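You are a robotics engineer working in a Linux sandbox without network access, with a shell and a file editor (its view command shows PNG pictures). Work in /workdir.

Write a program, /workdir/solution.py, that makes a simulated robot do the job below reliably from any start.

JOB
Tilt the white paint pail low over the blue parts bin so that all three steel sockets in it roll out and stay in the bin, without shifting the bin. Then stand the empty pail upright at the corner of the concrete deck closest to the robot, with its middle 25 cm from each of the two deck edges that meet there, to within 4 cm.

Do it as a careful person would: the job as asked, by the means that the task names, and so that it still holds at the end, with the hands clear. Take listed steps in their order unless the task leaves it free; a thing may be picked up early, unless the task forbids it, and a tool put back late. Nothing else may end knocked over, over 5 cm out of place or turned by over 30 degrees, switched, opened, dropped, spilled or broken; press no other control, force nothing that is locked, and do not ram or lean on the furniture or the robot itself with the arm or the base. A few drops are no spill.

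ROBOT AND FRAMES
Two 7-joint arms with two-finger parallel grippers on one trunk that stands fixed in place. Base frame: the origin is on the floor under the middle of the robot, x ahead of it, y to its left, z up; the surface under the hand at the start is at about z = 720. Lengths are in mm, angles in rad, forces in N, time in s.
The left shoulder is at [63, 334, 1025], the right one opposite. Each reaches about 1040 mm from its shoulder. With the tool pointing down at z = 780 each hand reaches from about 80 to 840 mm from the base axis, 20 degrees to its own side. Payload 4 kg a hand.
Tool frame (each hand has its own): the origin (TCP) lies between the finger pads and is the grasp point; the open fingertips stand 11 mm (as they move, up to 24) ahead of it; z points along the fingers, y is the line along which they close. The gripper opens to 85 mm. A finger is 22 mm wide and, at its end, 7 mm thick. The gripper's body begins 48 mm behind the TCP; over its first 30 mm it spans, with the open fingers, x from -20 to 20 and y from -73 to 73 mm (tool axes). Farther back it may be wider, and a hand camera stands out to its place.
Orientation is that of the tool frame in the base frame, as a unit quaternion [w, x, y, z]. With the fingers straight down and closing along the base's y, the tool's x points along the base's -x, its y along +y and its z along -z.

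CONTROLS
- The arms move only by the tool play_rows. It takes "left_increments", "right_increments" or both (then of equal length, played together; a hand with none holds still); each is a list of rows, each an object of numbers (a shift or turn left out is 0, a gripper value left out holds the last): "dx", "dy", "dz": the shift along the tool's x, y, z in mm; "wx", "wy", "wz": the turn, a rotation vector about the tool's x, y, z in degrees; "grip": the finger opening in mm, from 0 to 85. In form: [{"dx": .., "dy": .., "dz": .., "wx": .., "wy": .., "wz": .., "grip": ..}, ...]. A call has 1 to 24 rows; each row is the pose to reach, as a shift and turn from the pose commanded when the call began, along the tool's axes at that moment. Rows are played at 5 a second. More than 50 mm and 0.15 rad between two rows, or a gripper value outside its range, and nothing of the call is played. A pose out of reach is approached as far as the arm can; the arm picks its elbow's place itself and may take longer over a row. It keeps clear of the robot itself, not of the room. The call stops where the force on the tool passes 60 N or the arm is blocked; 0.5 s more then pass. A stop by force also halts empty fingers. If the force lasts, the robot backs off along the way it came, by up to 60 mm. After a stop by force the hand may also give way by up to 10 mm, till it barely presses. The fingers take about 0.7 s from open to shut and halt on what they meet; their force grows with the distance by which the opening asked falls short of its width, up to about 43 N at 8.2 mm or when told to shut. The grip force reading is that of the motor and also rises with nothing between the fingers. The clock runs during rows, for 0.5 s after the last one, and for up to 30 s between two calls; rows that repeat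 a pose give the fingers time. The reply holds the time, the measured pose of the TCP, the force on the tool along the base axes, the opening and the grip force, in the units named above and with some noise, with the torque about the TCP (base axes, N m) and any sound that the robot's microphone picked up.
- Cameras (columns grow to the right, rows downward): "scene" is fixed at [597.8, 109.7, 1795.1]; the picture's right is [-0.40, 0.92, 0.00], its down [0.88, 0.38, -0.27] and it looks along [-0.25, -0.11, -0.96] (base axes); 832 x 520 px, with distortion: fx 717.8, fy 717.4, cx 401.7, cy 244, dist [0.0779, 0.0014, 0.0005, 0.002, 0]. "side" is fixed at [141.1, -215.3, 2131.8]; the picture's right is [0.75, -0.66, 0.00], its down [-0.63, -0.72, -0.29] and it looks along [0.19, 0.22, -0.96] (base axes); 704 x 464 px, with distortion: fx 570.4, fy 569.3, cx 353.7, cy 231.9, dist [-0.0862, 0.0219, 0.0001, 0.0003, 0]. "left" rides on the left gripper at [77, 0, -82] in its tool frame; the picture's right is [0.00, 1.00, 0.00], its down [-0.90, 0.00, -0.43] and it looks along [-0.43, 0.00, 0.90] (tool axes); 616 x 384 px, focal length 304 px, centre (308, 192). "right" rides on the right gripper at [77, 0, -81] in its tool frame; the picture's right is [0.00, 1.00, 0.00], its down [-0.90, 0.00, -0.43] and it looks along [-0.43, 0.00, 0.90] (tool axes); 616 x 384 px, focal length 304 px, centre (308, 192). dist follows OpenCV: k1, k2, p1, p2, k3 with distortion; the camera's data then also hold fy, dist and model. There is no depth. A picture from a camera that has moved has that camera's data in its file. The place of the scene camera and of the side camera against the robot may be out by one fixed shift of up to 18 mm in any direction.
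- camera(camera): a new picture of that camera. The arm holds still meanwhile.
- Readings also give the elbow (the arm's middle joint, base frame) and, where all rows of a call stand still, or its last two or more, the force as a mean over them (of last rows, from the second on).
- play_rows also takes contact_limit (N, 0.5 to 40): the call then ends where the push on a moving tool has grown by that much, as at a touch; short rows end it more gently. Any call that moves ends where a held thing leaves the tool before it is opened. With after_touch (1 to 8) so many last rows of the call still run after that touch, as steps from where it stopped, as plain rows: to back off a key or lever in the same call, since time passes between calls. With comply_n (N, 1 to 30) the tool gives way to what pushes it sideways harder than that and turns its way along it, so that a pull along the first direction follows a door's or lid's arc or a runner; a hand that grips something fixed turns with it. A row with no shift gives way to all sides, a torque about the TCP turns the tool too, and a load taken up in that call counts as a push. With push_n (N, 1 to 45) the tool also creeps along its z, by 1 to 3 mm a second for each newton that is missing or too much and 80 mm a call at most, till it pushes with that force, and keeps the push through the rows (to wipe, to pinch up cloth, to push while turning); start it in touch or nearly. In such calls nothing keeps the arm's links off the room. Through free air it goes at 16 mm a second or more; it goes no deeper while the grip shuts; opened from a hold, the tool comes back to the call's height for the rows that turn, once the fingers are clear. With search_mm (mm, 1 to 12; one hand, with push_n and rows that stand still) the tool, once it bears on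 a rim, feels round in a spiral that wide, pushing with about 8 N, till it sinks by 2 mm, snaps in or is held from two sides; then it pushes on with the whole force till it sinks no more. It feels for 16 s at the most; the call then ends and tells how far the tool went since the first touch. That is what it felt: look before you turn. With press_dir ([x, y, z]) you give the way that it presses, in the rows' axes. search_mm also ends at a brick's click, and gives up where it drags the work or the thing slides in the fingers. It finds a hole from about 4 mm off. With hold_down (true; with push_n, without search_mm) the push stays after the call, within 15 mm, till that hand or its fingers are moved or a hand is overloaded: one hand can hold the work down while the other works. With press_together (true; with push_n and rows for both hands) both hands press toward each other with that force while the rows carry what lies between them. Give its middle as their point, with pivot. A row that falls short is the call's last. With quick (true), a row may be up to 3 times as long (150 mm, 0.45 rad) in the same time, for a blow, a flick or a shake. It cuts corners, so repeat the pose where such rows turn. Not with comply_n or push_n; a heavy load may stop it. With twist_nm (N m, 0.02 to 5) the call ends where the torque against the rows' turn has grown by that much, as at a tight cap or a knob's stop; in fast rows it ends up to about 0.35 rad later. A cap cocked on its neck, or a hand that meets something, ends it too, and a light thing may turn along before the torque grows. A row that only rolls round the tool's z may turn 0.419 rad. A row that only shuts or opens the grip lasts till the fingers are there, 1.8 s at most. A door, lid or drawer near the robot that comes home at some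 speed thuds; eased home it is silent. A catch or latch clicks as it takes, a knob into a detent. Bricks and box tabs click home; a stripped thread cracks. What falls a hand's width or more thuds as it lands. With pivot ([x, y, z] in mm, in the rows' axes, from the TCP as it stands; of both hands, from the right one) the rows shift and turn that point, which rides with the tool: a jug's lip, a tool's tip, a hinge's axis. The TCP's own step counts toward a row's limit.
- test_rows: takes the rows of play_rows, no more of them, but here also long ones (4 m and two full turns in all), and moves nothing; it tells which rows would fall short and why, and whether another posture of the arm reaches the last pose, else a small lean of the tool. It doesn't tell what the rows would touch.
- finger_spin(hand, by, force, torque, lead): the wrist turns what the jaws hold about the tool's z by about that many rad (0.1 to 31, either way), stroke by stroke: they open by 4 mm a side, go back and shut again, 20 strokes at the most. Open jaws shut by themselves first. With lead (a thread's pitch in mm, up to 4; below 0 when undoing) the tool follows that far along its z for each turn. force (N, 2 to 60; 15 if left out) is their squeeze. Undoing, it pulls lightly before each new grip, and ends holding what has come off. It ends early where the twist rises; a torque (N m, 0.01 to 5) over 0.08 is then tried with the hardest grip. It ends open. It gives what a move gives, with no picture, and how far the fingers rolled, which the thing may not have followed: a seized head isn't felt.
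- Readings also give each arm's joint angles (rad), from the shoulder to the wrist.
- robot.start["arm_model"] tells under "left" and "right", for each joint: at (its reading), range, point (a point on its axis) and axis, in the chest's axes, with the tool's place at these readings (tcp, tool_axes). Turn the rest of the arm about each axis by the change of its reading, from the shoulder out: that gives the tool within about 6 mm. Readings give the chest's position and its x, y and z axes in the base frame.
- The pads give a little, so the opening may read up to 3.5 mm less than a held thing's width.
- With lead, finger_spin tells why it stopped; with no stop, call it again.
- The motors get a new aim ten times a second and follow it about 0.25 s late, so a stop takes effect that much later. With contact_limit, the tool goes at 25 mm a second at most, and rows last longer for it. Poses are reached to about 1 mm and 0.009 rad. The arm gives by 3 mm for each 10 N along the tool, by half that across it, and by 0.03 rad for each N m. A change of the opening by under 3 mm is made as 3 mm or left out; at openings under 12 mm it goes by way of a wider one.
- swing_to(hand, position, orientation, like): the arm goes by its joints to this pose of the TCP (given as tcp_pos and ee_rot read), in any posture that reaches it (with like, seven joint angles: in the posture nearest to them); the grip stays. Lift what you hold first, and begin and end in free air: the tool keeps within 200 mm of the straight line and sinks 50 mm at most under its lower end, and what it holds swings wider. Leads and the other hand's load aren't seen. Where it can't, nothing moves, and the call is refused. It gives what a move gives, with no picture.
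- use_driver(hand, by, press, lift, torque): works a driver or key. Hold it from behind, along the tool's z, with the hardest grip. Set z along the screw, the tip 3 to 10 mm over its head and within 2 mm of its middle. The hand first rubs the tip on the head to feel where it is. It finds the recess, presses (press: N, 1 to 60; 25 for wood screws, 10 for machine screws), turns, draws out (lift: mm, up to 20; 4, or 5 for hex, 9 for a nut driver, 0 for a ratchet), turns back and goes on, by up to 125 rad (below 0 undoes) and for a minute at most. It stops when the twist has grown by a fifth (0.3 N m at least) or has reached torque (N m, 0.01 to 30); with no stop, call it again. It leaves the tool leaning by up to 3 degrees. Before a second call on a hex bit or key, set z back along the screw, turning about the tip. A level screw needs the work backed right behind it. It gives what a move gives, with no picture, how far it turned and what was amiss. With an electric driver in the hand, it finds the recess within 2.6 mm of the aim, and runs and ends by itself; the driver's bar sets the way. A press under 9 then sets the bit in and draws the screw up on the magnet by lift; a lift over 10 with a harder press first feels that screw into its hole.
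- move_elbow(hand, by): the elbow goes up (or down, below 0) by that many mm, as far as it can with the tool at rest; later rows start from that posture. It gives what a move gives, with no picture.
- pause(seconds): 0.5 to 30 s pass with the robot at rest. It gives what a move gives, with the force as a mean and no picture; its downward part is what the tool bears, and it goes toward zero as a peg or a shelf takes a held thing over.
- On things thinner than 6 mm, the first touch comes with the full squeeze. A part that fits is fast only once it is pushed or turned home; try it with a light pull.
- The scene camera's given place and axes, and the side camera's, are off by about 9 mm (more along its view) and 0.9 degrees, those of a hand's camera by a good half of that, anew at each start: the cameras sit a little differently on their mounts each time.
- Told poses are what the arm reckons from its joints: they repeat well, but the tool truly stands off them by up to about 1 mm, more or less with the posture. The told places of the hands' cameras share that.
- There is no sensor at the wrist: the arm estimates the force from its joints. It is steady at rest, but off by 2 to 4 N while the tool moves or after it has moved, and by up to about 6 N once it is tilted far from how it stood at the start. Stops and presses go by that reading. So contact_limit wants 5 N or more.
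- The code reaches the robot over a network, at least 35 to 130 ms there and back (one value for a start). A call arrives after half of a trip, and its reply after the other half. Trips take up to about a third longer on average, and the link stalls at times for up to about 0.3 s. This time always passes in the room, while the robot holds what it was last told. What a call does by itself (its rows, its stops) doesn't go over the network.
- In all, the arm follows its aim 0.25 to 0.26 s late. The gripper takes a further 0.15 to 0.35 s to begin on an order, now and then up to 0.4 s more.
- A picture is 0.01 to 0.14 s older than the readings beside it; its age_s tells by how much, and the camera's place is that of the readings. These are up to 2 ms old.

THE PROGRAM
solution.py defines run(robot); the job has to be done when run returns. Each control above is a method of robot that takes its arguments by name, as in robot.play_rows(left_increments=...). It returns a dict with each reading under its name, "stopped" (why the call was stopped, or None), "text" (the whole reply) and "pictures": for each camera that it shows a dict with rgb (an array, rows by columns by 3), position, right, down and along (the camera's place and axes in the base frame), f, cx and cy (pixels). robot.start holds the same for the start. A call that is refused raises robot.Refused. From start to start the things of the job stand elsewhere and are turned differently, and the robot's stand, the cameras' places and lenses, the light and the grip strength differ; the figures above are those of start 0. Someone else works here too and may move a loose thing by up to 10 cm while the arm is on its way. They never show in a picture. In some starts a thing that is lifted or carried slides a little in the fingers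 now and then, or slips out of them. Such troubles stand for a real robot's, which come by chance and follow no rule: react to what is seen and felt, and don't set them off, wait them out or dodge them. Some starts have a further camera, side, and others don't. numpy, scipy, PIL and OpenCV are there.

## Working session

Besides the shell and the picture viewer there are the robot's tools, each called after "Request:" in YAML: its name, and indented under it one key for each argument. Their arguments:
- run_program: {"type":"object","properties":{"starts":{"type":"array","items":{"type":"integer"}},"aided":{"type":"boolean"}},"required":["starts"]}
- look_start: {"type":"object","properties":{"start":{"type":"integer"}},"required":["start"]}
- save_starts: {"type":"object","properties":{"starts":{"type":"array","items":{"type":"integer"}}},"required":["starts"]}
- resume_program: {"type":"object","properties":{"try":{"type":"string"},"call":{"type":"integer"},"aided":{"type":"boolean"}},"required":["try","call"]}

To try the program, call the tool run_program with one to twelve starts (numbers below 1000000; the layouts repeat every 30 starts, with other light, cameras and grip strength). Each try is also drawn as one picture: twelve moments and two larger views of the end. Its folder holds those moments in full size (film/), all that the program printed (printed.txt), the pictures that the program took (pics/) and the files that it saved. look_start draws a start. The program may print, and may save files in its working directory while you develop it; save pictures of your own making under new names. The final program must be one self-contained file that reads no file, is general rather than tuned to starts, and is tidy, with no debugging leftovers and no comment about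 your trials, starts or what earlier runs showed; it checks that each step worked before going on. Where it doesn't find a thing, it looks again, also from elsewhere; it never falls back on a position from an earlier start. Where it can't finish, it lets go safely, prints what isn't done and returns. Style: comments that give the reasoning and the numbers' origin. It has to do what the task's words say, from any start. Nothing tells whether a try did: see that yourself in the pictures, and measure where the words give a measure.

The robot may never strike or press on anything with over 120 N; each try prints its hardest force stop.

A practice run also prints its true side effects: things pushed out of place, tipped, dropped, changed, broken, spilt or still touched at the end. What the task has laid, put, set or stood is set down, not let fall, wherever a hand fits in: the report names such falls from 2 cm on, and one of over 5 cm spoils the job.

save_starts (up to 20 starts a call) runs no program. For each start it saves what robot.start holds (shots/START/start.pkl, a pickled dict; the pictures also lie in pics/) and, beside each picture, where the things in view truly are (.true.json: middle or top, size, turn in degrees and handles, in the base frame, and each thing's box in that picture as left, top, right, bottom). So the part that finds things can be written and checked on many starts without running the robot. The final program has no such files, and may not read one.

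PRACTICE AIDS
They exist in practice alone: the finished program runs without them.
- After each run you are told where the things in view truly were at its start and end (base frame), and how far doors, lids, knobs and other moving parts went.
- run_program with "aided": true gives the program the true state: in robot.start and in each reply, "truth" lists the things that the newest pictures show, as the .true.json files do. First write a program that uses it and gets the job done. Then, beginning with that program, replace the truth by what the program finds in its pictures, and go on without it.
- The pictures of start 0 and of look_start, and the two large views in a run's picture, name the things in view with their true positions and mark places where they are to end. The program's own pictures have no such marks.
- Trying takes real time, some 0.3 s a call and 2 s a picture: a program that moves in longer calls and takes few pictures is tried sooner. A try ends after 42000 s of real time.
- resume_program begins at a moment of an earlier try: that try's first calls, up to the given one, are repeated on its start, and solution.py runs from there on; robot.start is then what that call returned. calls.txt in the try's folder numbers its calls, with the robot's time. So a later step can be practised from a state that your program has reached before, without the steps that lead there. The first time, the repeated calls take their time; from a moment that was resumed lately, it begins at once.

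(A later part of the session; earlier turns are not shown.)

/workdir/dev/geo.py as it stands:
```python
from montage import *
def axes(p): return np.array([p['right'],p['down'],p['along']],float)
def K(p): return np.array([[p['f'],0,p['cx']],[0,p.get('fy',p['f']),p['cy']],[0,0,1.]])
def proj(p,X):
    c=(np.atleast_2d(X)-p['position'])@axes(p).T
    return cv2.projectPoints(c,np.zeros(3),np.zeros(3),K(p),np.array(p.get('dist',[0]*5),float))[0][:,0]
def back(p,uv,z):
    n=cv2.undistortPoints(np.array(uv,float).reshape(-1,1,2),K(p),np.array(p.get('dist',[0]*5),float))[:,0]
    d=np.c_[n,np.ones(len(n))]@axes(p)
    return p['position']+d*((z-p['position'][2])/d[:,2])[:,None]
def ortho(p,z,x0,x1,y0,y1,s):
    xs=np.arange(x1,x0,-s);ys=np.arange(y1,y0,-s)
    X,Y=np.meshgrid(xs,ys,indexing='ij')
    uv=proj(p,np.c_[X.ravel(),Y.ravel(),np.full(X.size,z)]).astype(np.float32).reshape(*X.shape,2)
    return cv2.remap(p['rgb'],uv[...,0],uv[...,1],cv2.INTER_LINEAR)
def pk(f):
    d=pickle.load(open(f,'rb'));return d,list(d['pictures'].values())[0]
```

```bash
cd /workdir; cat src/5_job.py dev/spy.py dev/sum.py dev/runio.py
```

```text
# ----------------------------------------------------------------------------------------- holding

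class Lost(Trouble):
    """The pail is no longer in the hand."""


class Hold:
    """The pail in one hand. Moves are given as poses of the pail, and each is followed by a look at it."""

    def __init__(self, hands, hand, pail_grasp):
        self.hands, self.hand = hands, hand
        self.as_gripped = self.in_hand = np.linalg.inv(pail_grasp)
        self.feel()
        # The fingers have just centred the wall, so whatever the first picture shows amiss is the
        # camera's own offset. Later pictures are measured against it.
        tries = grid(*[np.arange(-12, 13, 2.5)] * 3, [0], [0])
        self.first_fit = self.last_fit = self.fit(tries, (1, 1, 1, 0, DEG))

    def feel(self):
        if self.hands.width(self.hand) < 1.2:   # on the wall the fingers stop 3 to 5 apart
            raise Lost("the pail is not in the fingers")

    @staticmethod
    def displaced(tries):
        """Rows of (x, y, z, turn about y, turn about x) in the tool's frame, as poses."""
        return shift(tries[..., :3]) @ turn(Y, tries[..., 3]) @ turn(X, tries[..., 4])

    def fit(self, tries, steps):
        view, tool = self.hands.view(self.hand), self.hands.pose(self.hand)

        def match(rows, blur=3):
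            return pail_match(view, tool @ self.displaced(rows) @ self.as_gripped, blur, 144)

        fits = [climb(match, tries[k], steps) for k in np.argsort(-match(tries, 7))[:3]]
        best, self.match = max(fits, key=lambda fit: fit[1])
        return best

    def watch(self):
        """Measure how the pail lies in the hand: between the pads it can slide along z and swing about y."""
        self.feel()
        tries = self.first_fit + grid([0], [0], np.arange(-9, 52, 3), np.arange(-33, 34, 3) * DEG, [0])
        self.last_fit = self.fit(np.r_[[self.last_fit], tries], (0, 1, 2, 1.5 * DEG, DEG))
        change = (self.last_fit - self.first_fit) * (0, 0, 1, 1, 1)
        self.slid = self.match < 0.5 or change[2] > 12 or abs(change[3]) > 6 * DEG
        if self.match >= 0.5:
            self.in_hand = self.displaced(change) @ self.as_gripped
        log('watch', np.round(change / [1, 1, 1, DEG, DEG], 1), round(self.match, 2))

    def pose(self):
        return self.hands.pose(self.hand) @ self.in_hand

    def move(self, poses, step=25, strict=True):
        """Take the pail through these poses. Unless strict, only its loss is Trouble."""
        tools = [self.hands.pose(self.hand)]
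        for tool in np.asarray(poses) @ np.linalg.inv(self.in_hand):
            tools += steps_between(tools[-1], tool, step, 8 * DEG)
        try:
            self.hands.play(self.hand, tools[1:])
        except Trouble:
            if strict:
                raise
        finally:
            self.watch()
        if strict and self.slid:
            raise Trouble("the pail slid in the fingers")

    def set_down(self):
        """Stand the pail where it is, feeling for the deck, and let go."""
        here = self.pose()
        rest = standing(*carried(here, -PAIL_H * Z[None])[0, :2], bearing(here[:3, 0]))
        self.move([shift(12 * Z) @ rest], 10, strict=False)
        for _ in range(3):  # the force reading is rough, so a touch well above the deck is felt for again
            self.hands.feel_toward(self.hand, shift(-12 * Z) @ rest @ np.linalg.inv(self.in_hand), 6, step=3)
            if self.pose()[2, 3] < rest[2, 3] + 7:
                break
        self.hands.let_go(self.hand)


# ----------------------------------------------------------------------------------------- the job

class Job:
    ROUNDS = 7
    CLOSE_ENOUGH = 22.0     # of the 40 allowed; the rest is left for the cameras' errors

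    def __init__(self, robot):
        self.hands = Hands(robot)
        self.scene = Record(corner=None, yaw=None)
        self.pours = self.troubles = 0
        self.undone = "nothing is done"

    def find_corner(self):
        """The deck's corner nearest to the robot, looking from further out till one shows."""
        for x, y in ((340, 330), (420, 250), (340, 600), (550, 450)):
            corners = [find_corner(self.hands.look_down((x, side * y), 1290)) for side in (1, -1)]
            corners = [corner for corner in corners if corner is not None]
            if corners:
                return min(corners, key=lambda corner: length(corner[:2, 3]))
        raise Trouble("no corner of the deck is in sight")

    def seek(self, name, hints, find):
        """Look down on each hinted spot, then all over the deck, till the thing is found near the picture's middle."""
        sweep = list(grid((400, 620), (0, 350, -350)))
        for attempt, spot in enumerate([hint for hint in hints if hint is not None][:2] + sweep):
            for _ in range(2):
                found = find(self.hands.look_down(spot, 1195, (attempt + self.troubles) % 4))
                if found is None:
                    break
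                if length(found.spot - spot) < 50:
                    return found
                spot = found.spot
        raise Trouble(f"the {name} is not in sight")

    def survey(self):
        """Find bin and pail roughly with the fixed cameras, then exactly from right above."""
        hands, scene = self.hands, self.scene
        for hand in HANDS:
            hands.park(hand)
        if scene.corner is None:
            scene.corner = self.find_corner()
            for hand in HANDS:
                hands.park(hand)
        views = {camera: hands.view(camera) for camera in (*hands.fixed_cameras, *HANDS)}

        def bin_in(view):
            pose = find_bin(view)
            return pose if pose is None else Record(spot=pose[:2, 3], pose=pose, view=view)

        def pail_in(view):
            spot = find_standing_pail(view, view.eye[:2] - 300, view.eye[:2] + 300)
            return spot if spot is None else Record(spot=spot, view=view)

        rough = [views[camera] for camera in hands.fixed_cameras]
        bin_ = self.seek("bin", [found.spot for found in map(bin_in, rough) if found], bin_in)
        pail = self.seek("pail", [find_standing_pail(view, (150, -800), (1000, 800)) for view in rough], pail_in)
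        scene.bin, scene.spot = bin_.pose, pail.spot
        scene.yaw, scene.bail_raised = find_bail([pail.view, bin_.view, *rough], scene.spot, scene.yaw)
        scene.bare = {camera: bare_deck(view, scene.spot) for camera, view in views.items()}
        scene.steel = steel_in_pail(pail.view, scene.spot)
        log('survey', np.round(scene.spot), np.round(np.array([scene.yaw, scene.bail_raised]) / DEG), 'steel', scene.steel, steel_in_bin(bin_.view, scene.bin), 'bin', np.round(scene.bin[:2, 3]),
            round(bearing(scene.bin[:3, 0]) / DEG), 'corner', np.round(scene.corner[:2, 3]), round(bearing(scene.corner[:3, 0]) / DEG, 1))

    def check_bin(self, busy_hand):
        """Blue where there was bare deck means that someone has moved the bin."""
        middle = place(self.scene.bin) + BIN_H / 2 * Z
        for camera, bare in self.scene.bare.items():
            if camera != busy_hand:
                view = self.hands.view(camera)
                near = view.covered([middle + ring(260, 0, 16)])
                fresh = cv2.morphologyEx(view.blue & bare & near, cv2.MORPH_OPEN, disc(1))
                log('binwatch', camera, round(fresh.sum() * view.pixel_size(middle) ** 2))
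                if fresh.sum() * view.pixel_size(middle) ** 2 > 600:    # a strip of 4 along its short side
                    raise Trouble("the bin has been moved")

    def pick_up(self, plans):
        """Grip the pail for the first of the plans that the robot confirms."""
        hands, scene = self.hands, self.scene
        for plan in plans[:4]:
            hands.take_over(plan.hand)
            hands.grip(plan.hand, OPENING)
            hands.travel(plan.hand, standing(*scene.spot, scene.yaw) @ plan.grasp @ shift(-HOVER * Z), plan.posture)
            if hands.can_follow(plan.hand, plan.path @ plan.grasp):
                break
        else:
            raise Trouble("no way to take the pail is within reach")
        # A last look from close by: the pail may have been moved while the arm was on its way.
        spot = find_standing_pail(hands.view(plan.hand), scene.spot - 40, scene.spot + 40)
        log('hover', plan.hand, round(plan.rating, 2), spot)
        if spot is None or length(spot - scene.spot) > 22:
            raise Trouble("the pail has been moved")
        there = standing(*spot, scene.yaw) @ plan.grasp
        hands.line(plan.hand, there @ shift(-(GRIP_DEPTH + 30) * Z))
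        hands.feel_toward(plan.hand, there, 10)
        if length(place(hands.pose(plan.hand) - there)) > 5:
            raise Trouble("the fingers met something on their way down")
        hands.grip(plan.hand, 0)
        return plan, Hold(hands, plan.hand, plan.grasp)

    def tilt(self, hold, pour, full_tilt):
        """Pour, and bring the pail upright again whatever happens.

        Tilted steadily, the sockets stick and then rush out together, hard enough to shift the
        light bin. So the pail is rocked, a little further each time, and they inch to the lip.
        """
        rocks = np.arange(102, 116, 0.8)[:, None] - (7, 0, 7, 14)
        try:
            self.check_bin(hold.hand)
            for tilts in np.array_split(np.linspace(0, START_OF_POUR, 22)[1:], 3):
                hold.move(pour_poses(pour, tilts))
            self.check_bin(hold.hand)
            for tilts in np.array_split(rocks * DEG, 3):
                hold.move(pour_poses(pour, tilts.ravel()), 40)
            hold.move(pour_poses(pour, np.r_[np.linspace(108 * DEG, full_tilt, 10), [full_tilt] * 3]))
        finally:
            hold.feel()
            reached = np.arccos(hold.pose()[2, 2].clip(-1, 1))
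            back = np.linspace(reached, 0, int(reached / (5 * DEG)) + 2)[1:]
            for tilts in np.array_split(back, 1 + len(back) // 10):
                hold.move(pour_poses(pour, tilts), strict=False)

    def carry(self, plans, full_tilt=None):
        """One pick-and-place, with a pour at its end if the plan has one."""
        plan, hold = self.pick_up(plans)
        try:
            hold.move([shift(CARRY * Z) @ hold.pose()], 10)
            way = length(np.diff(place(plan.carry), axis=0)).sum()
            for part in np.array_split(plan.carry[1:], min(1 + int(way / 130), 4)):
                self.check_bin(hold.hand)
                hold.move(part)
            if full_tilt:
                self.tilt(hold, plan.pour, full_tilt)
        finally:
            hold.feel()
            self.scene.yaw = bearing(hold.pose()[:3, 0])
            hold.set_down()

    def step(self):
        """Look, and do the next thing. True once nothing is left to do."""
        self.survey()
        scene, arms = self.scene, self.hands.arms
        goal = place(scene.corner @ shift([INSET, INSET, 0]))[:2]
        if scene.steel > 80 or not self.pours:
            self.undone = "the sockets are not poured out and the pail is not at the corner"
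            full_tilt = FULL_TILT + min(self.pours, 2) * 7 * DEG
            plans = plan_pours(arms, scene, full_tilt) or plan_pours(arms, scene, FULL_TILT)
            if plans:
                self.carry(plans, full_tilt)
                self.pours += 1
            else:
                self.carry(plan_moves(arms, scene, scene.bin[:2, 3]))
        elif length(scene.spot - goal) > self.CLOSE_ENOUGH:
            self.undone = "the pail is not at the corner"
            self.carry(plan_moves(arms, scene, goal))
        else:
            return True
        return False

    def clear_hands(self):
        for hand in HANDS:
            self.hands.let_go(hand)
        for hand in HANDS:
            self.hands.park(hand)


def run(robot):
    job = Job(robot)
    done = False
    for _ in range(job.ROUNDS):
        try:
            done = job.step()
        except (Trouble, robot.Refused) as trouble:
            print("Looking again:", trouble)
            job.troubles += 1
        try:
            job.clear_hands()
        except (Trouble, robot.Refused) as trouble:
            print("A hand is not back:", trouble)
        if done:
            break
    print("Done." if done else f"Not done: {job.undone}.")


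import pickle, traceback
_log = open('log.txt', 'w')
def log(*a): print(*a, file=_log, flush=True)
_run = run
def run(robot):
    import builtins
    pics = []
    class Spy:
        start = robot.start; Refused = robot.Refused; last = robot.start
        def __getattr__(s, n):
            def call(**k):
                try: r = getattr(robot, n)(**k)
                except robot.Refused as e:
                    log('REFUSED', n, e); raise
                if n == 'camera':
                    p = dict(r['pictures'][k['camera']]); p['rgb'] = cv2.imencode('.png', p['rgb'])[1]
                    pics.append((k['camera'], p, {a: b for a, b in s.last.items() if a not in ('pictures', 'arm_model', 'truth')}, r.get('truth')))
                    t = {x['name']: x for x in r.get('truth') or []}
                    log(f' pic{len(pics)-1}', k['camera'], s.last['time'], *[f"{n[:7]} {t[n]['centre']} {t[n].get('tilt')}" for n in ('paint pail', 'parts bin') if n in t])
                elif n == 'test_rows':
                    if 'every row' not in r['text']: log('TEST', r['text'])
                else:
                    s.last = r
                    h = k.get('hand') or ('left' if 'left_increments' in k else 'right')
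                    heard = [x for x in r['text'].split('\n') if 'heard' in x]
                    log(' ', n[:4], h[0], r['time'], np.round(r[h + '_tcp_pos']), 'w', r[h + '_gripper_width'], r[h + '_finger_force'], 'Fz', r[h + '_wrist_force'][2], *heard, ('STOP ' + r['stopped'][:110]) if r['stopped'] else '')
                return r
            return call
    def both(*a, **k):
        builtins.print(*a, **k)
        if 'file' not in k: log('>>', *a)
    globals()['print'] = both
    try: _run(Spy())
    finally: pickle.dump(pics, open('pics.pkl', 'wb'))
import sys,glob,re,numpy as np
for f in sorted(glob.glob(f'/workdir/runs/{sys.argv[1]}_*/log.txt'),key=lambda f:int(re.findall(r'start(\d+)',f)[0])):
    L=open(f).read().split('\n');print('==',f.split('/')[-2])
    w=[(np.array(re.findall(r'-?\d+\.\d*',l.split(']')[0]),float),float(l.split(']')[1])) for l in L if l.startswith('watch')]
    bw=[int(l.split()[-1]) for l in L if l.startswith('binwatch')]
    if w:print('   watch z',min(x[0][2] for x in w),max(x[0][2] for x in w),'y',max(abs(x[0][3]) for x in w),'match',min(x[1] for x in w),'binwatch',sorted(bw)[-3:])
    for l in L:
        if l.startswith(('>>','REF','TEST')) and 'Done' not in l or 'STOP' in l and 'as was asked' not in l or len(sys.argv)>2 and l.startswith('survey'):print('  ',l[:170])
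from geo import *
import glob,os
def pics(run):
    P=pickle.load(open(f'/workdir/runs/{run}/pics.pkl','rb'))
    return [(c,{**p,'rgb':cv2.imdecode(p['rgb'],1)},r,{x['name']:x for x in t or []}) for c,p,r,t in P]
def show(items,cols=3,w=None,name='m.png'):
    ims=[];cache={}
    for run,k in items:
        if run not in cache:cache[run]=pics(run)
        i=cache[run][k][1]['rgb'][:,:,::-1].copy();cv2.putText(i,f'{run} {k}',(10,25),0,.7,(0,0,255),2);ims.append(i)
    cv2.imwrite('/workdir/dev/'+name,montage(ims,cols,w))
def src(*names):
    return ''.join(open(f).read() for f in sorted(glob.glob('/workdir/src/[1-9]_*.py')))
```

```bash
cd /workdir; python3 dev/sum.py 011 x; grep -v "^ pic\|binwatch" runs/011_start3/log.txt | cut -c1-150 | head -170
```

```text
== 011_start0
   watch z -0.2 3.8 y 0.9 match 0.85 binwatch [0, 0, 0]
   survey [438. -73.] [44. 10.] steel 1748 [] bin [504. 181.] 12 corner [ 213. -503.] 0.1
   survey [502.  -3.] [28. 10.] steel 0 [674, 345] bin [504. 183.] 12 corner [ 213. -503.] 0.1
   survey [ 473. -250.] [28. 10.] steel 0 [644, 367, 112] bin [504. 184.] 12 corner [ 213. -503.] 0.1
== 011_start1
   watch z -2.0 2.5 y 2.4 match 0.82 binwatch [0, 0, 0]
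   survey [425. -75.] [44. 10.] steel 1657 [] bin [314. 157.] 108 corner [ 204. -536.] -0.0
   survey [525. 119.] [72. 10.] steel 0 [1448, 657] bin [314. 156.] 108 corner [ 204. -536.] -0.0
   survey [ 459. -280.] [76. 10.] steel 0 [1427, 630] bin [314. 156.] 108 corner [ 204. -536.] -0.0
== 011_start3
   watch z -3.2 19.0 y 11.8 match 0.8 binwatch [0, 0, 0]
   survey [480. -81.] [44. 10.] steel 1874 [] bin [455. 363.] 48 corner [ 250. -501.] 0.0
   >> Looking again: the pail slid in the fingers
   survey [515. 169.] [40. 10.] steel 951 [] bin [454. 364.] 48 corner [ 250. -501.] 0.0
   >> Looking again: the pail slid in the fingers
   survey [515. 167.] [32. 10.] steel 879 [] bin [456. 363.] 48 corner [ 250. -501.] 0.0
   >> Looking again: the pail slid in the fingers
   survey [518. 161.] [36. 10.] steel 829 [] bin [457. 364.] 48 corner [ 250. -501.] 0.0
   >> Looking again: the pail slid in the fingers
   survey [518. 167.] [36. 10.] steel 861 [] bin [455. 364.] 48 corner [ 250. -501.] 0.0
   >> Looking again: the pail slid in the fingers
   survey [517. 169.] [36. 10.] steel 824 [] bin [454. 364.] 48 corner [ 250. -501.] 0.0
   >> Looking again: the pail slid in the fingers
   survey [517. 166.] [32. 10.] steel 520 [406] bin [456. 363.] 48 corner [ 250. -501.] 0.0
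   >> Looking again: the pail slid in the fingers
   >> Not done: the sockets are not poured out and the pail is not at the corner.
== 011_start4
   watch z -2.8 18.8 y 14.8 match 0.68 binwatch [0, 0, 0]
   survey [ 432. -124.] [52. 10.] steel 1723 [] bin [441. 304.] -126 corner [ 207. -548.] -0.5
   >> Looking again: the pail slid in the fingers
   survey [479. -12.] [44. 10.] steel 1113 [] bin [438. 308.] -125 corner [ 207. -548.] -0.5
   >> Looking again: the pail slid in the fingers
   survey [486.  69.] [32. 10.] steel 0 [789, 682, 366, 265] bin [438. 297.] -124 corner [ 207. -548.] -0.5
   >> Looking again: the pail slid in the fingers
   survey [495.  83.] [16. 10.] steel 0 [798, 649, 373, 294] bin [436. 295.] -125 corner [ 207. -548.] -0.5
   >> Looking again: the pail slid in the fingers
   survey [483.  57.] [36. 10.] steel 0 [794, 677, 343, 162] bin [441. 304.] -125 corner [ 207. -548.] -0.5
   >> Looking again: the pail slid in the fingers
   survey [494.  72.] [ 8. 10.] steel 0 [800, 703, 290] bin [439. 307.] -125 corner [ 207. -548.] -0.5
   survey [490.  77.] [12. 10.] steel 0 [797, 681, 332, 259] bin [439. 309.] -125 corner [ 207. -548.] -0.5
   >> Not done: the pail is not at the corner.
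== 011_start6
   watch z -13.8 50.0 y 13.1 match 0.14 binwatch [0, 0, 0]
   survey [472. -77.] [40. 10.] steel 1590 [] bin [341. 368.] -35 corner [ 244. -491.] -0.6
   >> Looking again: the pail slid in the fingers
   survey [453. 147.] [64. 10.] steel 1043 [] bin [360. 357.] 146 corner [ 244. -491.] -0.6
   >> Looking again: the pail slid in the fingers
   survey [402. 127.] [48. 10.] steel 0 [911, 525, 514] bin [361. 357.] 146 corner [ 244. -491.] -0.6
   >> Looking again: the pail slid in the fingers
   survey [409. 121.] [48. 10.] steel 0 [882, 529, 500] bin [361. 358.] 145 corner [ 244. -491.] -0.6
   >> Looking again: the pail slid in the fingers
   survey [458. 138.] [64. 10.] steel 0 [921, 657, 579] bin [342. 368.] -34 corner [ 244. -491.] -0.6
   survey [381. 135.] [48. 10.] steel 0 [975, 632, 579] bin [341. 369.] -35 corner [ 244. -491.] -0.6
   survey [ 484. -232.] [36. 10.] steel 0 [941, 652, 595] bin [341. 369.] -35 corner [ 244. -491.] -0.6
== 011_start29
   watch z -4.5 0.0 y 0.6 match 0.93 binwatch [0, 0, 0]
   survey [ 431. -133.] [44. 10.] steel 1890 [416] bin [710. 215.] -44 corner [ 197. -555.] -0.4
   survey [517. 332.] [304.  10.] steel 0 [2362, 482] bin [710. 215.] -45 corner [ 197. -555.] -0.4
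   survey [ 448. -312.] [308.  10.] steel 0 [2380, 487] bin [710. 214.] -45 corner [ 197. -555.] -0.4
  swin l 10.4 [ 270.  680. 1180.] w 85.0 0.1 Fz 1.0 
  swin r 20.7 [ 270. -680. 1180.] w 85.0 0.1 Fz -0.5 
  swin l 24.2 [ 295.  330. 1188.] w 85.0 0.0 Fz 1.6 
  swin l 29.3 [ 269.  680. 1179.] w 85.0 0.1 Fz 1.5 
  swin r 32.9 [ 295. -330. 1187.] w 85.0 0.0 Fz 0.3 
  swin r 37.7 [ 270. -680. 1180.] w 85.0 0.0 Fz 0.8 
  swin l 41.7 [ 411.  355. 1092.] w 85.0 0.0 Fz 1.6 
  swin l 45.8 [ 270.  680. 1180.] w 85.0 0.0 Fz 0.7 
  swin r 50.4 [ 441. -125. 1092.] w 85.0 0.0 Fz -0.2 
survey [480. -81.] [44. 10.] steel 1874 [] bin [455. 363.] 48 corner [ 250. -501.] 0.0
  swin r 56.4 [ 270. -680. 1180.] w 85.0 0.1 Fz 0.0 
  play l 58.2 [ 270.  680. 1180.] w 50.3 0.2 Fz 1.0 
  swin l 63.9 [ 432. -113. 1085.] w 50.3 0.0 Fz 0.5 
  play l 65.5 [ 467. -156.  967.] w 50.3 0.0 Fz 0.7 
hover left 2.15 [479.6   -82.075]
  play l 66.6 [ 467. -157.  941.] w 50.3 0.1 Fz 0.3 
  play l 69.6 [ 466. -157.  881.] w 50.3 0.2 Fz 1.3 
  play l 71.5 [ 466. -157.  882.] w 3.1 17.7 Fz 1.6 
  play l 73.2 [ 466. -157.  911.] w 2.7 17.8 Fz -4.1 
watch [ 0.  -0.  -0.8  0.  -2.1] 0.96
  play l 76.0 [479. -30. 912.] w 2.7 17.7 Fz -4.0 
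watch [ 0.  -0.   3.   0.2 -1.6] 0.94
  play l 78.7 [490.  95. 915.] w 2.7 18.2 Fz -1.9 
watch [ 0.   0.   1.2  0.6 -1.5] 0.94
  play l 81.2 [474. 131. 960.] w 2.7 17.2 Fz -3.0 
watch [ 0.  -0.   2.5 -0.2 -1.1] 0.94
  play l 83.4 [ 447.  204. 1017.] w 3.1 18.2 Fz -2.7 
watch [ 0.  -0.   3.5 -1.9 -0.2] 0.94
  play l 85.6 [ 414.  292. 1004.] w 3.1 17.1 Fz -0.6 
watch [ 0.  -0.   5.  -2.8 -0.1] 0.92
  play l 91.5 [ 417.  285. 1010.] w 3.1 18.4 Fz -1.6 
watch [ 0.   0.   4.5 -6.2  0.4] 0.9
  play l 94.2 [463. 158. 987.] w 2.7 17.7 Fz -3.1 
watch [ 0.   0.   3.2 -6.8 -1.1] 0.9
  play l 96.9 [491.  97. 914.] w 3.1 18.1 Fz -2.3 
watch [ 0.  -0.   6.2 -7.5 -1.6] 0.88
  play l 98.1 [488.  96. 900.] w 3.1 18.0 Fz -2.6 
watch [ 0.  -0.   5.5 -7.1 -1.2] 0.88
  play l 100.5 [490.  95. 885.] w 2.7 17.4 Fz -0.7 STOP stopped in row 8 (left hand): the force on the tool changed by as much as was asked; the comma
  play l 102.5 [490.  96. 886.] w 50.3 0.1 Fz 0.3 
  play l 104.0 [479.  98. 970.] w 50.3 0.1 Fz 0.8 
  play l 105.6 [479.  98. 970.] w 85.0 0.1 Fz 0.3 
>> Looking again: the pail slid in the fingers
  play l 106.8 [ 479.   98. 1085.] w 85.0 0.1 Fz 1.1 
  swin l 112.0 [ 270.  680. 1180.] w 85.0 0.1 Fz -0.3 
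  swin l 118.9 [ 421.  385. 1091.] w 85.0 0.0 Fz 0.7 
  swin l 122.1 [ 491.  193. 1092.] w 85.0 0.2 Fz 1.3 
survey [515. 169.] [40. 10.] steel 951 [] bin [454. 364.] 48 corner [ 250. -501.] 0.0
  play l 125.5 [ 491.  193. 1092.] w 50.3 0.1 Fz 1.6 
  swin l 130.7 [ 520.   93. 1085.] w 50.3 0.0 Fz 1.8 
  play l 131.8 [520.  95. 967.] w 50.3 0.0 Fz 2.8 
hover left 2.39 [517.175 165.05 ]
  play l 132.8 [523.  89. 940.] w 50.3 0.0 Fz 1.1 
  play l 135.7 [522.  89. 882.] w 50.3 0.0 Fz 2.7 
  play l 137.4 [522.  89. 881.] w 3.1 17.5 Fz 3.1 
  play l 139.2 [522.  89. 912.] w 3.1 17.5 Fz -3.5 
watch [ 0.   0.  -1.5  0.4 -1.8] 0.92
  play l 141.9 [515.  91. 911.] w 3.1 17.7 Fz -2.9 
watch [ 0.   0.  -2.   0.4 -1.9] 0.92
  play l 144.7 [499. 127. 963.] w 2.7 17.4 Fz -3.1 
watch [ 0.   0.   1.8  0.2 -1.6] 0.92
  play l 146.9 [ 470.  206. 1029.] w 2.7 18.0 Fz -3.0 
watch [ 0.  -0.   7.8 -4.7 -0.9] 0.91
  play l 149.3 [ 432.  305. 1017.] w 3.1 17.7 Fz -0.5 
watch [ 0.  -0.   9.2 -5.1 -0.1] 0.92
  play l 155.2 [ 435.  296. 1024.] w 3.1 17.9 Fz -1.9 
watch [ 0.  -0.   6.  -9.9 -1. ] 0.8
  play l 158.4 [488. 155. 993.] w 2.7 17.6 Fz -1.6 
watch [ 0.   0.   4.2 -9.8 -2.4] 0.86
  play l 161.2 [514.  91. 916.] w 3.1 17.7 Fz -3.0 
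watch [ 0.  -0.   3.2 -9.9 -2.9] 0.84
  play l 162.4 [513.  88. 897.] w 3.1 17.8 Fz -2.4 
watch [ 0.  -0.   4.5 -9.9 -2.6] 0.86
  play l 164.4 [514.  88. 889.] w 3.1 17.3 Fz -0.5 STOP stopped in row 5 (left hand): the force on the tool changed by as much as was asked; the comma
  play l 166.3 [513.  88. 889.] w 50.3 0.0 Fz 1.3 
  play l 167.9 [498.  84. 973.] w 50.3 0.1 Fz -0.9 
  play l 169.7 [499.  84. 973.] w 85.0 0.1 Fz -0.1 
>> Looking again: the pail slid in the fingers
  play l 171.0 [ 499.   84. 1085.] w 85.0 0.0 Fz 1.3 
  swin l 176.5 [ 270.  680. 1180.] w 85.0 0.1 Fz 0.7 
  swin l 181.5 [ 433.  316. 1092.] w 85.0 0.1 Fz 2.2 
  swin l 184.0 [ 479.  122. 1092.] w 85.0 0.1 Fz 0.6 
survey [515. 167.] [32. 10.] steel 879 [] bin [456. 363.] 48 corner [ 250. -501.] 0.0
  play l 187.7 [ 479.  123. 1092.] w 50.3 0.1 Fz 1.1 
  swin l 191.3 [ 510.   92. 1085.] w 50.3 0.1 Fz 0.9 
  play l 192.5 [510.  91. 967.] w 50.3 0.2 Fz 2.1 
hover left 2.35 [516.3 163.6]
  play l 193.4 [511.  87. 940.] w 50.3 0.1 Fz 1.4 
  play l 196.3 [511.  88. 881.] w 50.3 0.0 Fz 0.8 
  play l 198.3 [511.  88. 882.] w 3.1 17.5 Fz 0.6 
  play l 200.8 [511.  88. 911.] w 3.1 17.2 Fz 0.3 
watch [ 0.   0.  19.   0.2 -1.5] 0.92
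  play l 201.8 [510.  81. 914.] w 3.1 17.6 Fz -3.3 
watch [ 0.   0.  18.8  0.  -1.9] 0.93
  play l 204.1 [510.  79. 902.] w 3.1 17.5 Fz -0.3 STOP stopped in row 7 (left hand): the force on the tool changed by as much as was asked; the comma
  play l 206.6 [511.  80. 900.] w 50.3 0.2 Fz 1.7 
  play l 208.2 [510.  76. 986.] w 50.7 0.0 Fz 1.8 
  play l 209.9 [510.  76. 986.] w 85.0 0.1 Fz 1.6 
>> Looking again: the pail slid in the fingers
  play l 211.1 [ 511.   77. 1085.] w 85.0 0.0 Fz 1.3 
  swin l 216.1 [ 269.  680. 1180.] w 85.0 0.1 Fz 1.2 
  swin l 221.1 [ 463.  311. 1092.] w 85.0 0.0 Fz 1.2 
  swin l 234.1 [ 539.  183. 1092.] w 85.0 0.1 Fz 1.7 
survey [518. 161.] [36. 10.] steel 829 [] bin [457. 364.] 48 corner [ 250. -501.] 0.0
  play l 237.9 [ 539.  183. 1092.] w 50.3 0.0 Fz 0.7 
  swin l 245.6 [ 518.   85. 1085.] w 50.3 0.1 Fz 2.4 
  play l 246.8 [518.  84. 968.] w 50.3 0.2 Fz 2.1 
hover left 2.37 [519.075 155.   ]
  play l 247.7 [520.  79. 940.] w 50.3 0.0 Fz 1.7 
  play l 250.6 [518.  79. 881.] w 50.3 0.1 Fz 1.9 
  play l 252.6 [518.  79. 882.] w 2.7 17.7 Fz 2.0 
  play l 254.4 [518.  80. 912.] w 3.1 17.8 Fz -3.6 
watch [ 0.   0.  -1.   0.  -1.8] 0.92
  play l 257.3 [520.  91. 910.] w 3.1 18.2 Fz -3.8 
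watch [ 0.  -0.  -0.8  0.2 -1.5] 0.93
  play l 259.9 [503. 128. 966.] w 2.7 17.6 Fz -4.4 
watch [ 0.   0.  -1.2  0.  -1.4] 0.93
  play l 262.2 [ 473.  204. 1027.] w 2.7 17.4 Fz -2.5 
watch [ 0.   0.   3.2 -4.7 -0.2] 0.92
  play l 264.7 [ 439.  301. 1018.] w 3.1 17.6 Fz -1.3 
watch [ 0.   0.   3.2 -4.7  0. ] 0.89
  play l 270.8 [ 442.  292. 1024.] w 3.1 17.6 Fz -1.5 
watch [  0.    0.    5.2 -11.4   0.1] 0.89
  play l 273.8 [489. 157. 996.] w 2.7 17.6 Fz -2.7 
watch [  0.   -0.    6.5 -11.4  -0.5] 0.89
  play l 276.5 [518.  92. 919.] w 3.1 17.5 Fz -1.7 
watch [  0.   -0.    6.5 -11.6  -1.1] 0.88
  play l 277.8 [518.  89. 900.] w 3.1 17.6 Fz -1.6 
watch [  0.   -0.    7.2 -11.8  -1.3] 0.88
  play l 280.2 [518.  88. 886.] w 2.7 17.3 Fz -0.2 STOP stopped in row 8 (left hand): the force on the tool changed by as much as was asked; the comma
  play l 282.0 [518.  89. 885.] w 50.3 0.1 Fz 1.4 
  play l 283.5 [501.  88. 970.] w 50.3 0.0 Fz 0.3 
  play l 285.3 [502.  88. 970.] w 85.0 0.0 Fz -0.3 
>> Looking again: the pail slid in the fingers
  play l 286.6 [ 501.   88. 1085.] w 85.0 0.0 Fz 0.9 
  swin l 292.1 [ 270.  680. 1180.] w 85.0 0.1 Fz 1.4 
  swin l 296.1 [ 411.  356. 1092.] w 85.0 0.0 Fz 0.4 
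  swin l 299.8 [ 474.  168. 1092.] w 85.0 0.0 Fz 0.8 
survey [518. 167.] [36. 10.] steel 861 [] bin [455. 364.] 48 corner [ 250. -501.] 0.0
  play l 304.6 [ 474.  168. 1092.] w 50.3 0.0 Fz 1.4 
  swin l 306.9 [ 518.   90. 1085.] w 50.3 0.0 Fz 1.8 
  play l 308.1 [517.  91. 968.] w 50.3 0.0 Fz 1.5 
hover left 2.37 [520.35 163.  ]
  play l 309.1 [520.  87. 939.] w 50.3 0.1 Fz 1.9 
  play l 312.0 [520.  87. 882.] w 50.3 0.0 Fz 1.9 
  play l 313.9 [521.  87. 882.] w 3.1 17.9 Fz 2.2 
  play l 315.6 [520.  87. 912.] w 2.7 17.0 Fz -3.8 
watch [ 0.   0.  -1.5  0.4 -1.6] 0.93
  play l 318.5 [516.  91. 910.] w 3.1 17.1 Fz -2.9 
watch [ 0.   0.  -2.   0.4 -1.6] 0.93
  play l 321.1 [499. 127. 964.] w 2.7 17.3 Fz -2.6 
watch [ 0.   0.  -3.2  0.8 -1.4] 0.94
  play l 323.4 [ 471.  201. 1026.] w 2.7 17.9 Fz -3.6 
watch [ 0.   0.  -1.5  0.  -0.1] 0.95
  play l 325.8 [ 437.  297. 1018.] w 3.1 17.5 Fz -1.1 
watch [ 0.   0.  -3.2 -3.7 -0.2] 0.91
  play l 331.8 [ 441.  284. 1024.] w 3.1 17.6 Fz -0.9 
watch [ 0.   0.  -0.2 -8.1 -0.1] 0.9
  play l 335.0 [492. 149. 989.] w 2.7 17.5 Fz -3.1 
watch [ 0.   0.  -3.2 -7.7 -1.5] 0.89
  play l 337.6 [516.  92. 909.] w 2.7 17.7 Fz -2.5 
watch [ 0.   0.  -0.5 -7.1 -2.1] 0.89
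  play l 339.1 [519.  89. 894.] w 3.1 18.0 Fz -1.9 
watch [ 0.   0.   0.8 -7.1 -1.8] 0.89
  play l 341.0 [520.  88. 886.] w 3.1 17.4 Fz -0.4 STOP stopped in row 5 (left hand): the force on the tool changed by as much as was asked; the comma
  play l 342.8 [519.  89. 886.] w 50.3 0.0 Fz 1.7 
  play l 344.3 [508.  86. 970.] w 50.3 0.0 Fz -0.2 
  play l 346.1 [508.  86. 970.] w 85.0 0.1 Fz -0.2 
>> Looking again: the pail slid in the fingers
  play l 347.4 [ 509.   86. 1085.] w 85.0 0.0 Fz 1.7 
```

```bash
cd /workdir; for d in runs/011_* runs/007_*; do echo $d $(grep -o "w [0-9.]* [0-9.]* Fz" $d/log.txt | awk '$2<8{s+=$3;w+=$2;n++}END{if(n)print s/n, w/n}'); done; grep -v "^ pic\|binwatch" runs/011_start6/log.txt | cut -c1-130 | grep -v "swin" | head -150
```

```text
runs/011_start0 38.9682 3.42727
runs/011_start1 19.632 2.732
runs/011_start29 37.2192 3.53846
runs/011_start3 17.6703 2.91622
runs/011_start4 30.9595 4.17432
runs/011_start6 30.7541 3.24754
runs/007_start0
runs/007_start1
runs/007_start10
runs/007_start11
runs/007_start2
runs/007_start3
runs/007_start4
runs/007_start5
runs/007_start6
runs/007_start7
runs/007_start8
runs/007_start9
survey [472. -77.] [40. 10.] steel 1590 [] bin [341. 368.] -35 corner [ 244. -491.] -0.6
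  play l 66.8 [ 270.  680. 1180.] w 50.5 0.1 Fz 0.5 
  play l 74.0 [ 478. -153.  968.] w 50.5 0.0 Fz 1.4 
hover left 1.48 [477.575 -83.75 ]
  play l 75.4 [ 483. -160.  939.] w 50.5 0.1 Fz -0.3 
  play l 78.3 [ 482. -160.  882.] w 50.5 0.2 Fz 0.8 
  play l 80.5 [ 482. -159.  883.] w 5.5 33.6 Fz 0.5 
  play l 82.4 [ 484. -159.  913.] w 5.2 33.4 Fz -3.4 
watch [ 0.   0.  -1.8 -0.2 -1.5] 0.92
  play l 85.7 [478. -38. 910.] w 5.2 33.1 Fz -5.9 
watch [ 0.  -0.   4.  -0.4 -1.2] 0.91
  play l 88.7 [478.  78. 916.] w 4.9 32.6 Fz -4.0 
watch [ 0.  -0.   9.  -0.6 -0.8] 0.86
  play l 91.6 [459. 130. 976.] w 4.9 33.0 Fz -4.1 
watch [ 0.  -0.   8.  -0.9 -0.9] 0.86
  play l 94.3 [ 422.  219. 1034.] w 4.3 32.4 Fz -6.0 
watch [ 0.  -0.  13.  -2.8  0.1] 0.8
  play l 96.9 [460. 123. 978.] w 4.3 31.8 Fz -4.3 
watch [ 0.  -0.  13.5 -3.  -0.3] 0.79
  play l 99.1 [479.  79. 925.] w 4.3 32.3 Fz -3.1 
watch [ 0.  -0.  11.8 -2.8 -0.8] 0.8
  play l 100.5 [480.  78. 906.] w 4.3 32.6 Fz -3.5 
watch [ 0.  -0.  12.2 -2.8 -0.8] 0.79
  play l 103.2 [480.  77. 889.] w 4.3 32.2 Fz -3.2 STOP stopped in row 8 (left hand): the force on the tool changed by as much as 
  play l 105.0 [480.  78. 888.] w 50.5 0.1 Fz -0.3 
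  play l 106.7 [477.  75. 974.] w 50.5 0.0 Fz 0.0 
  play l 108.5 [477.  75. 974.] w 85.3 0.2 Fz -0.1 
>> Looking again: the pail slid in the fingers
  play l 109.7 [ 476.   75. 1085.] w 85.3 0.0 Fz -2.4 
survey [453. 147.] [64. 10.] steel 1043 [] bin [360. 357.] 146 corner [ 244. -491.] -0.6
  play l 127.8 [ 386.  144. 1092.] w 50.5 0.0 Fz 0.2 
  play l 131.5 [488.  80. 967.] w 50.5 0.1 Fz 1.3 
hover left 2.07 [452.975 147.25 ]
  play l 132.7 [488.  80. 940.] w 50.5 0.0 Fz 2.1 
  play l 135.7 [489.  80. 882.] w 50.5 0.0 Fz 0.7 
  play l 137.7 [489.  81. 883.] w 2.9 30.4 Fz 1.5 
  play l 139.5 [489.  80. 912.] w 2.9 30.3 Fz -4.6 
watch [ 0.  -0.   0.8  0.2 -1.3] 0.92
  play l 142.6 [417.  50. 913.] w 2.9 30.1 Fz -3.7 
watch [ 0.   0.   0.8  0.2 -1.3] 0.89
  play l 145.4 [412. 100. 968.] w 2.9 30.0 Fz -3.5 
watch [ 0.   0.   0.   0.  -1.1] 0.92
  play l 147.9 [ 402.  191. 1031.] w 2.9 29.6 Fz -4.7 
watch [ 0.   0.  -1.5 -0.2 -0.4] 0.93
  play l 150.2 [ 385.  295. 1023.] w 2.9 30.5 Fz -3.8 
watch [ 0.   0.   6.  -0.9  0.1] 0.91
  play l 156.7 [ 386.  292. 1028.] w 2.9 30.1 Fz -5.5 
watch [ 0.   0.  -1.5 -0.4  0.3] 0.74
  play l 162.5 [ 385.  298. 1024.] w 2.9 29.9 Fz -3.4 heard: thud, thud, thud 
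watch [  0.    0.  -13.8   0.4  -0.6] 0.55
  play l 168.3 [ 385.  298. 1028.] w 2.9 29.9 Fz -3.4 
watch [ 0.  -0.  50.  13.1 -4.6] 0.2
  play l 170.7 [ 402.  191. 1033.] w 2.9 30.4 Fz -3.4 
watch [ 0.   0.  35.8  9.4  1.6] 0.14
  play l 173.1 [414.  96. 957.] w 2.9 30.6 Fz -1.8 
watch [ 0.  -0.  25.8  3.6 -2.4] 0.2
  play l 175.5 [417.  50. 898.] w 2.9 30.2 Fz 0.3 
watch [ 0.   0.  19.   2.6 -2.6] 0.19
  play l 176.9 [417.  51. 880.] w 2.9 30.0 Fz -0.8 
watch [ 0.  -0.  24.5  3.4 -1.6] 0.2
  play l 179.1 [418.  50. 870.] w 2.9 30.0 Fz -0.8 STOP stopped in row 6 (left hand): the force on the tool changed by as much as 
  play l 181.1 [417.  50. 870.] w 50.5 0.0 Fz -1.0 
  play l 182.8 [418.  50. 955.] w 50.5 0.1 Fz -0.6 
  play l 184.4 [418.  50. 955.] w 85.3 0.2 Fz -0.2 
>> Looking again: the pail slid in the fingers
  play l 185.8 [ 418.   50. 1085.] w 85.3 0.0 Fz 0.7 
survey [402. 127.] [48. 10.] steel 0 [911, 525, 514] bin [361. 357.] 146 corner [ 244. -491.] -0.6
  play l 211.7 [ 390.  164. 1092.] w 50.5 0.1 Fz 0.0 
  play l 220.9 [418.  52. 966.] w 50.5 0.1 Fz -0.2 
hover left 2.05 [403.425 124.25 ]
  play l 222.1 [419.  49. 940.] w 50.5 0.0 Fz -0.2 
  play l 225.1 [419.  51. 882.] w 50.5 0.1 Fz 2.9 
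  play l 227.3 [419.  50. 882.] w 2.9 30.9 Fz 3.7 
  play l 229.2 [420.  50. 912.] w 2.9 30.7 Fz -2.5 
watch [ 0.   0.  -1.   0.4 -1.1] 0.85
  play l 232.4 [421.  50. 912.] w 2.9 29.8 Fz -2.5 
watch [ 0.   0.  -1.2  0.4 -1.4] 0.85
  play l 235.2 [416.  99. 966.] w 2.9 30.8 Fz -2.5 
watch [ 0.   0.  33.2  0.   0.5] 0.88
  play l 237.8 [422.  50. 945.] w 2.9 30.3 Fz -1.6 
watch [ 0.   0.  33.   0.  -0.4] 0.91
  play l 239.2 [423.  48. 927.] w 2.9 30.4 Fz -0.3 
watch [ 0.   0.  33.2  0.  -0.5] 0.92
  play l 241.5 [422.  48. 915.] w 2.9 30.4 Fz 0.5 STOP stopped in row 7 (left hand): the force on the tool changed by as much as w
  play l 243.4 [422.  48. 914.] w 50.5 0.0 Fz 1.9 
  play l 245.0 [ 422.   48. 1000.] w 50.5 0.0 Fz -1.0 
  play l 246.9 [ 423.   48. 1000.] w 85.3 0.1 Fz -0.6 
>> Looking again: the pail slid in the fingers
  play l 248.1 [ 422.   48. 1085.] w 85.3 0.1 Fz -0.8 
survey [409. 121.] [48. 10.] steel 0 [882, 529, 500] bin [361. 358.] 145 corner [ 244. -491.] -0.6
  play l 266.5 [ 363.   79. 1092.] w 50.5 0.0 Fz -0.1 
  play l 271.8 [424.  47. 967.] w 50.5 0.0 Fz 0.9 
hover left 2.05 [405.675 122.55 ]
  play l 273.0 [422.  48. 940.] w 50.5 0.0 Fz 0.0 
  play l 275.9 [421.  49. 882.] w 50.5 0.0 Fz 1.7 
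  play l 278.0 [421.  49. 883.] w 2.9 30.1 Fz 2.6 
  play l 279.8 [421.  49. 912.] w 2.9 30.0 Fz -2.3 
watch [ 0.   0.  -1.5  0.4 -1.4] 0.85
  play l 283.0 [496.  68. 910.] w 2.9 30.3 Fz 0.7 
watch [ 0.   0.  28.2  0.2 -0.1] 0.92
  play l 284.6 [494.  73. 922.] w 2.9 30.7 Fz -2.4 
watch [ 0.   0.  28.2  0.4 -0.4] 0.92
  play l 286.9 [494.  72. 912.] w 2.9 30.2 Fz -1.5 STOP stopped in row 6 (left hand): the force on the tool changed by as much as 
  play l 288.7 [494.  73. 912.] w 50.5 0.0 Fz 1.3 
  play l 290.3 [495.  72. 997.] w 50.5 0.1 Fz -2.3 
  play l 292.2 [495.  72. 997.] w 85.3 0.1 Fz -2.3 
>> Looking again: the pail slid in the fingers
  play l 293.4 [ 495.   72. 1084.] w 85.3 0.0 Fz 0.9 
survey [458. 138.] [64. 10.] steel 0 [921, 657, 579] bin [342. 368.] -34 corner [ 244. -491.] -0.6
  play l 315.6 [ 404.  162. 1092.] w 50.5 0.1 Fz 1.9 
  play l 321.7 [494.  71. 968.] w 50.5 0.2 Fz 0.5 
hover left 1.61 [460.5   138.925]
  play l 322.9 [496.  72. 941.] w 50.5 0.1 Fz 0.2 
  play l 325.9 [496.  72. 882.] w 50.5 0.1 Fz 2.7 
  play l 328.2 [496.  72. 882.] w 2.9 31.0 Fz 4.2 
  play l 330.1 [496.  72. 912.] w 2.9 29.9 Fz -2.8 
watch [ 0.  -0.   1.8  0.  -1. ] 0.74
  play l 333.2 [399.  62. 913.] w 2.9 30.1 Fz -1.7 
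watch [ 0.  -0.   1.   0.2 -1.1] 0.74
  play l 336.2 [394. 110. 969.] w 2.9 30.3 Fz -1.8 
watch [ 0.   0.   7.2 -0.2 -0.4] 0.92
  play l 338.8 [ 382.  209. 1036.] w 2.9 30.6 Fz -2.8 
watch [ 0.   0.   7.2 -0.6 -0.4] 0.94
  play l 341.2 [ 366.  316. 1022.] w 2.9 30.5 Fz -1.7 
watch [0.  0.  5.8 0.  0.2] 0.94
  play l 347.6 [ 368.  302. 1029.] w 2.9 30.5 Fz -3.8 
watch [ 0.   0.   7.5 -0.4  0.2] 0.93
  play l 353.5 [ 364.  318. 1023.] w 2.9 29.9 Fz -3.4 
watch [ 0.   0.   8.2 -0.4  0.4] 0.93
  play l 359.4 [ 363.  331. 1023.] w 2.9 29.9 Fz -3.0 
watch [ 0.   0.   7.5 -0.2  0.2] 0.92
  play l 363.0 [ 354.  377. 1012.] w 2.9 30.7 Fz -3.7 
watch [ 0.   0.   7.2 -0.4  0.2] 0.86
  play l 365.6 [ 372.  266. 1040.] w 2.9 29.8 Fz -4.2 
watch [ 0.   0.   8.2 -0.4  0.2] 0.93
  play l 368.2 [392. 136. 990.] w 2.9 30.8 Fz -3.7 
watch [ 0.   0.   8.2 -0.4 -0.8] 0.92
  play l 370.8 [399.  61. 920.] w 2.9 30.4 Fz -1.0 
watch [ 0.   0.  13.  -0.4 -0.5] 0.9
  play l 372.3 [399.  62. 907.] w 2.9 30.5 Fz -0.8 
watch [ 0.   0.  12.8 -0.4 -0.3] 0.89
  play l 375.1 [400.  61. 893.] w 2.9 30.1 Fz -0.9 STOP stopped in row 8 (left hand): the force on the tool changed by as much as 
  play l 376.7 [400.  61. 893.] w 49.9 0.1 Fz -0.7 
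  play l 378.3 [400.  61. 978.] w 49.9 0.1 Fz 0.5 
  play l 380.2 [400.  61. 978.] w 84.7 0.1 Fz 0.6 
  play l 381.6 [ 399.   61. 1086.] w 84.7 0.1 Fz -0.9 
survey [381. 135.] [48. 10.] steel 0 [975, 632, 579] bin [341. 369.] -35 corner [ 244. -491.] -0.6
  play r 408.4 [ 270. -680. 1180.] w 50.5 0.0 Fz 0.4 
  play r 415.7 [331.  78. 966.] w 50.5 0.0 Fz 0.4 
hover right 4.55 [383.45 138.1 ]grep: runs/007_start0/log.txt: No such file or directory
grep: runs/007_start1/log.txt: No such file or directory
grep: runs/007_start10/log.txt: No such file or directory
grep: runs/007_start11/log.txt: No such file or directory
grep: runs/007_start2/log.txt: No such file or directory
grep: runs/007_start3/log.txt: No such file or directory
grep: runs/007_start4/log.txt: No such file or directory
grep: runs/007_start5/log.txt: No such file or directory
grep: runs/007_start6/log.txt: No such file or directory
grep: runs/007_start7/log.txt: No such file or directory
grep: runs/007_start8/log.txt: No such file or directory
grep: runs/007_start9/log.txt: No such file or directory
```

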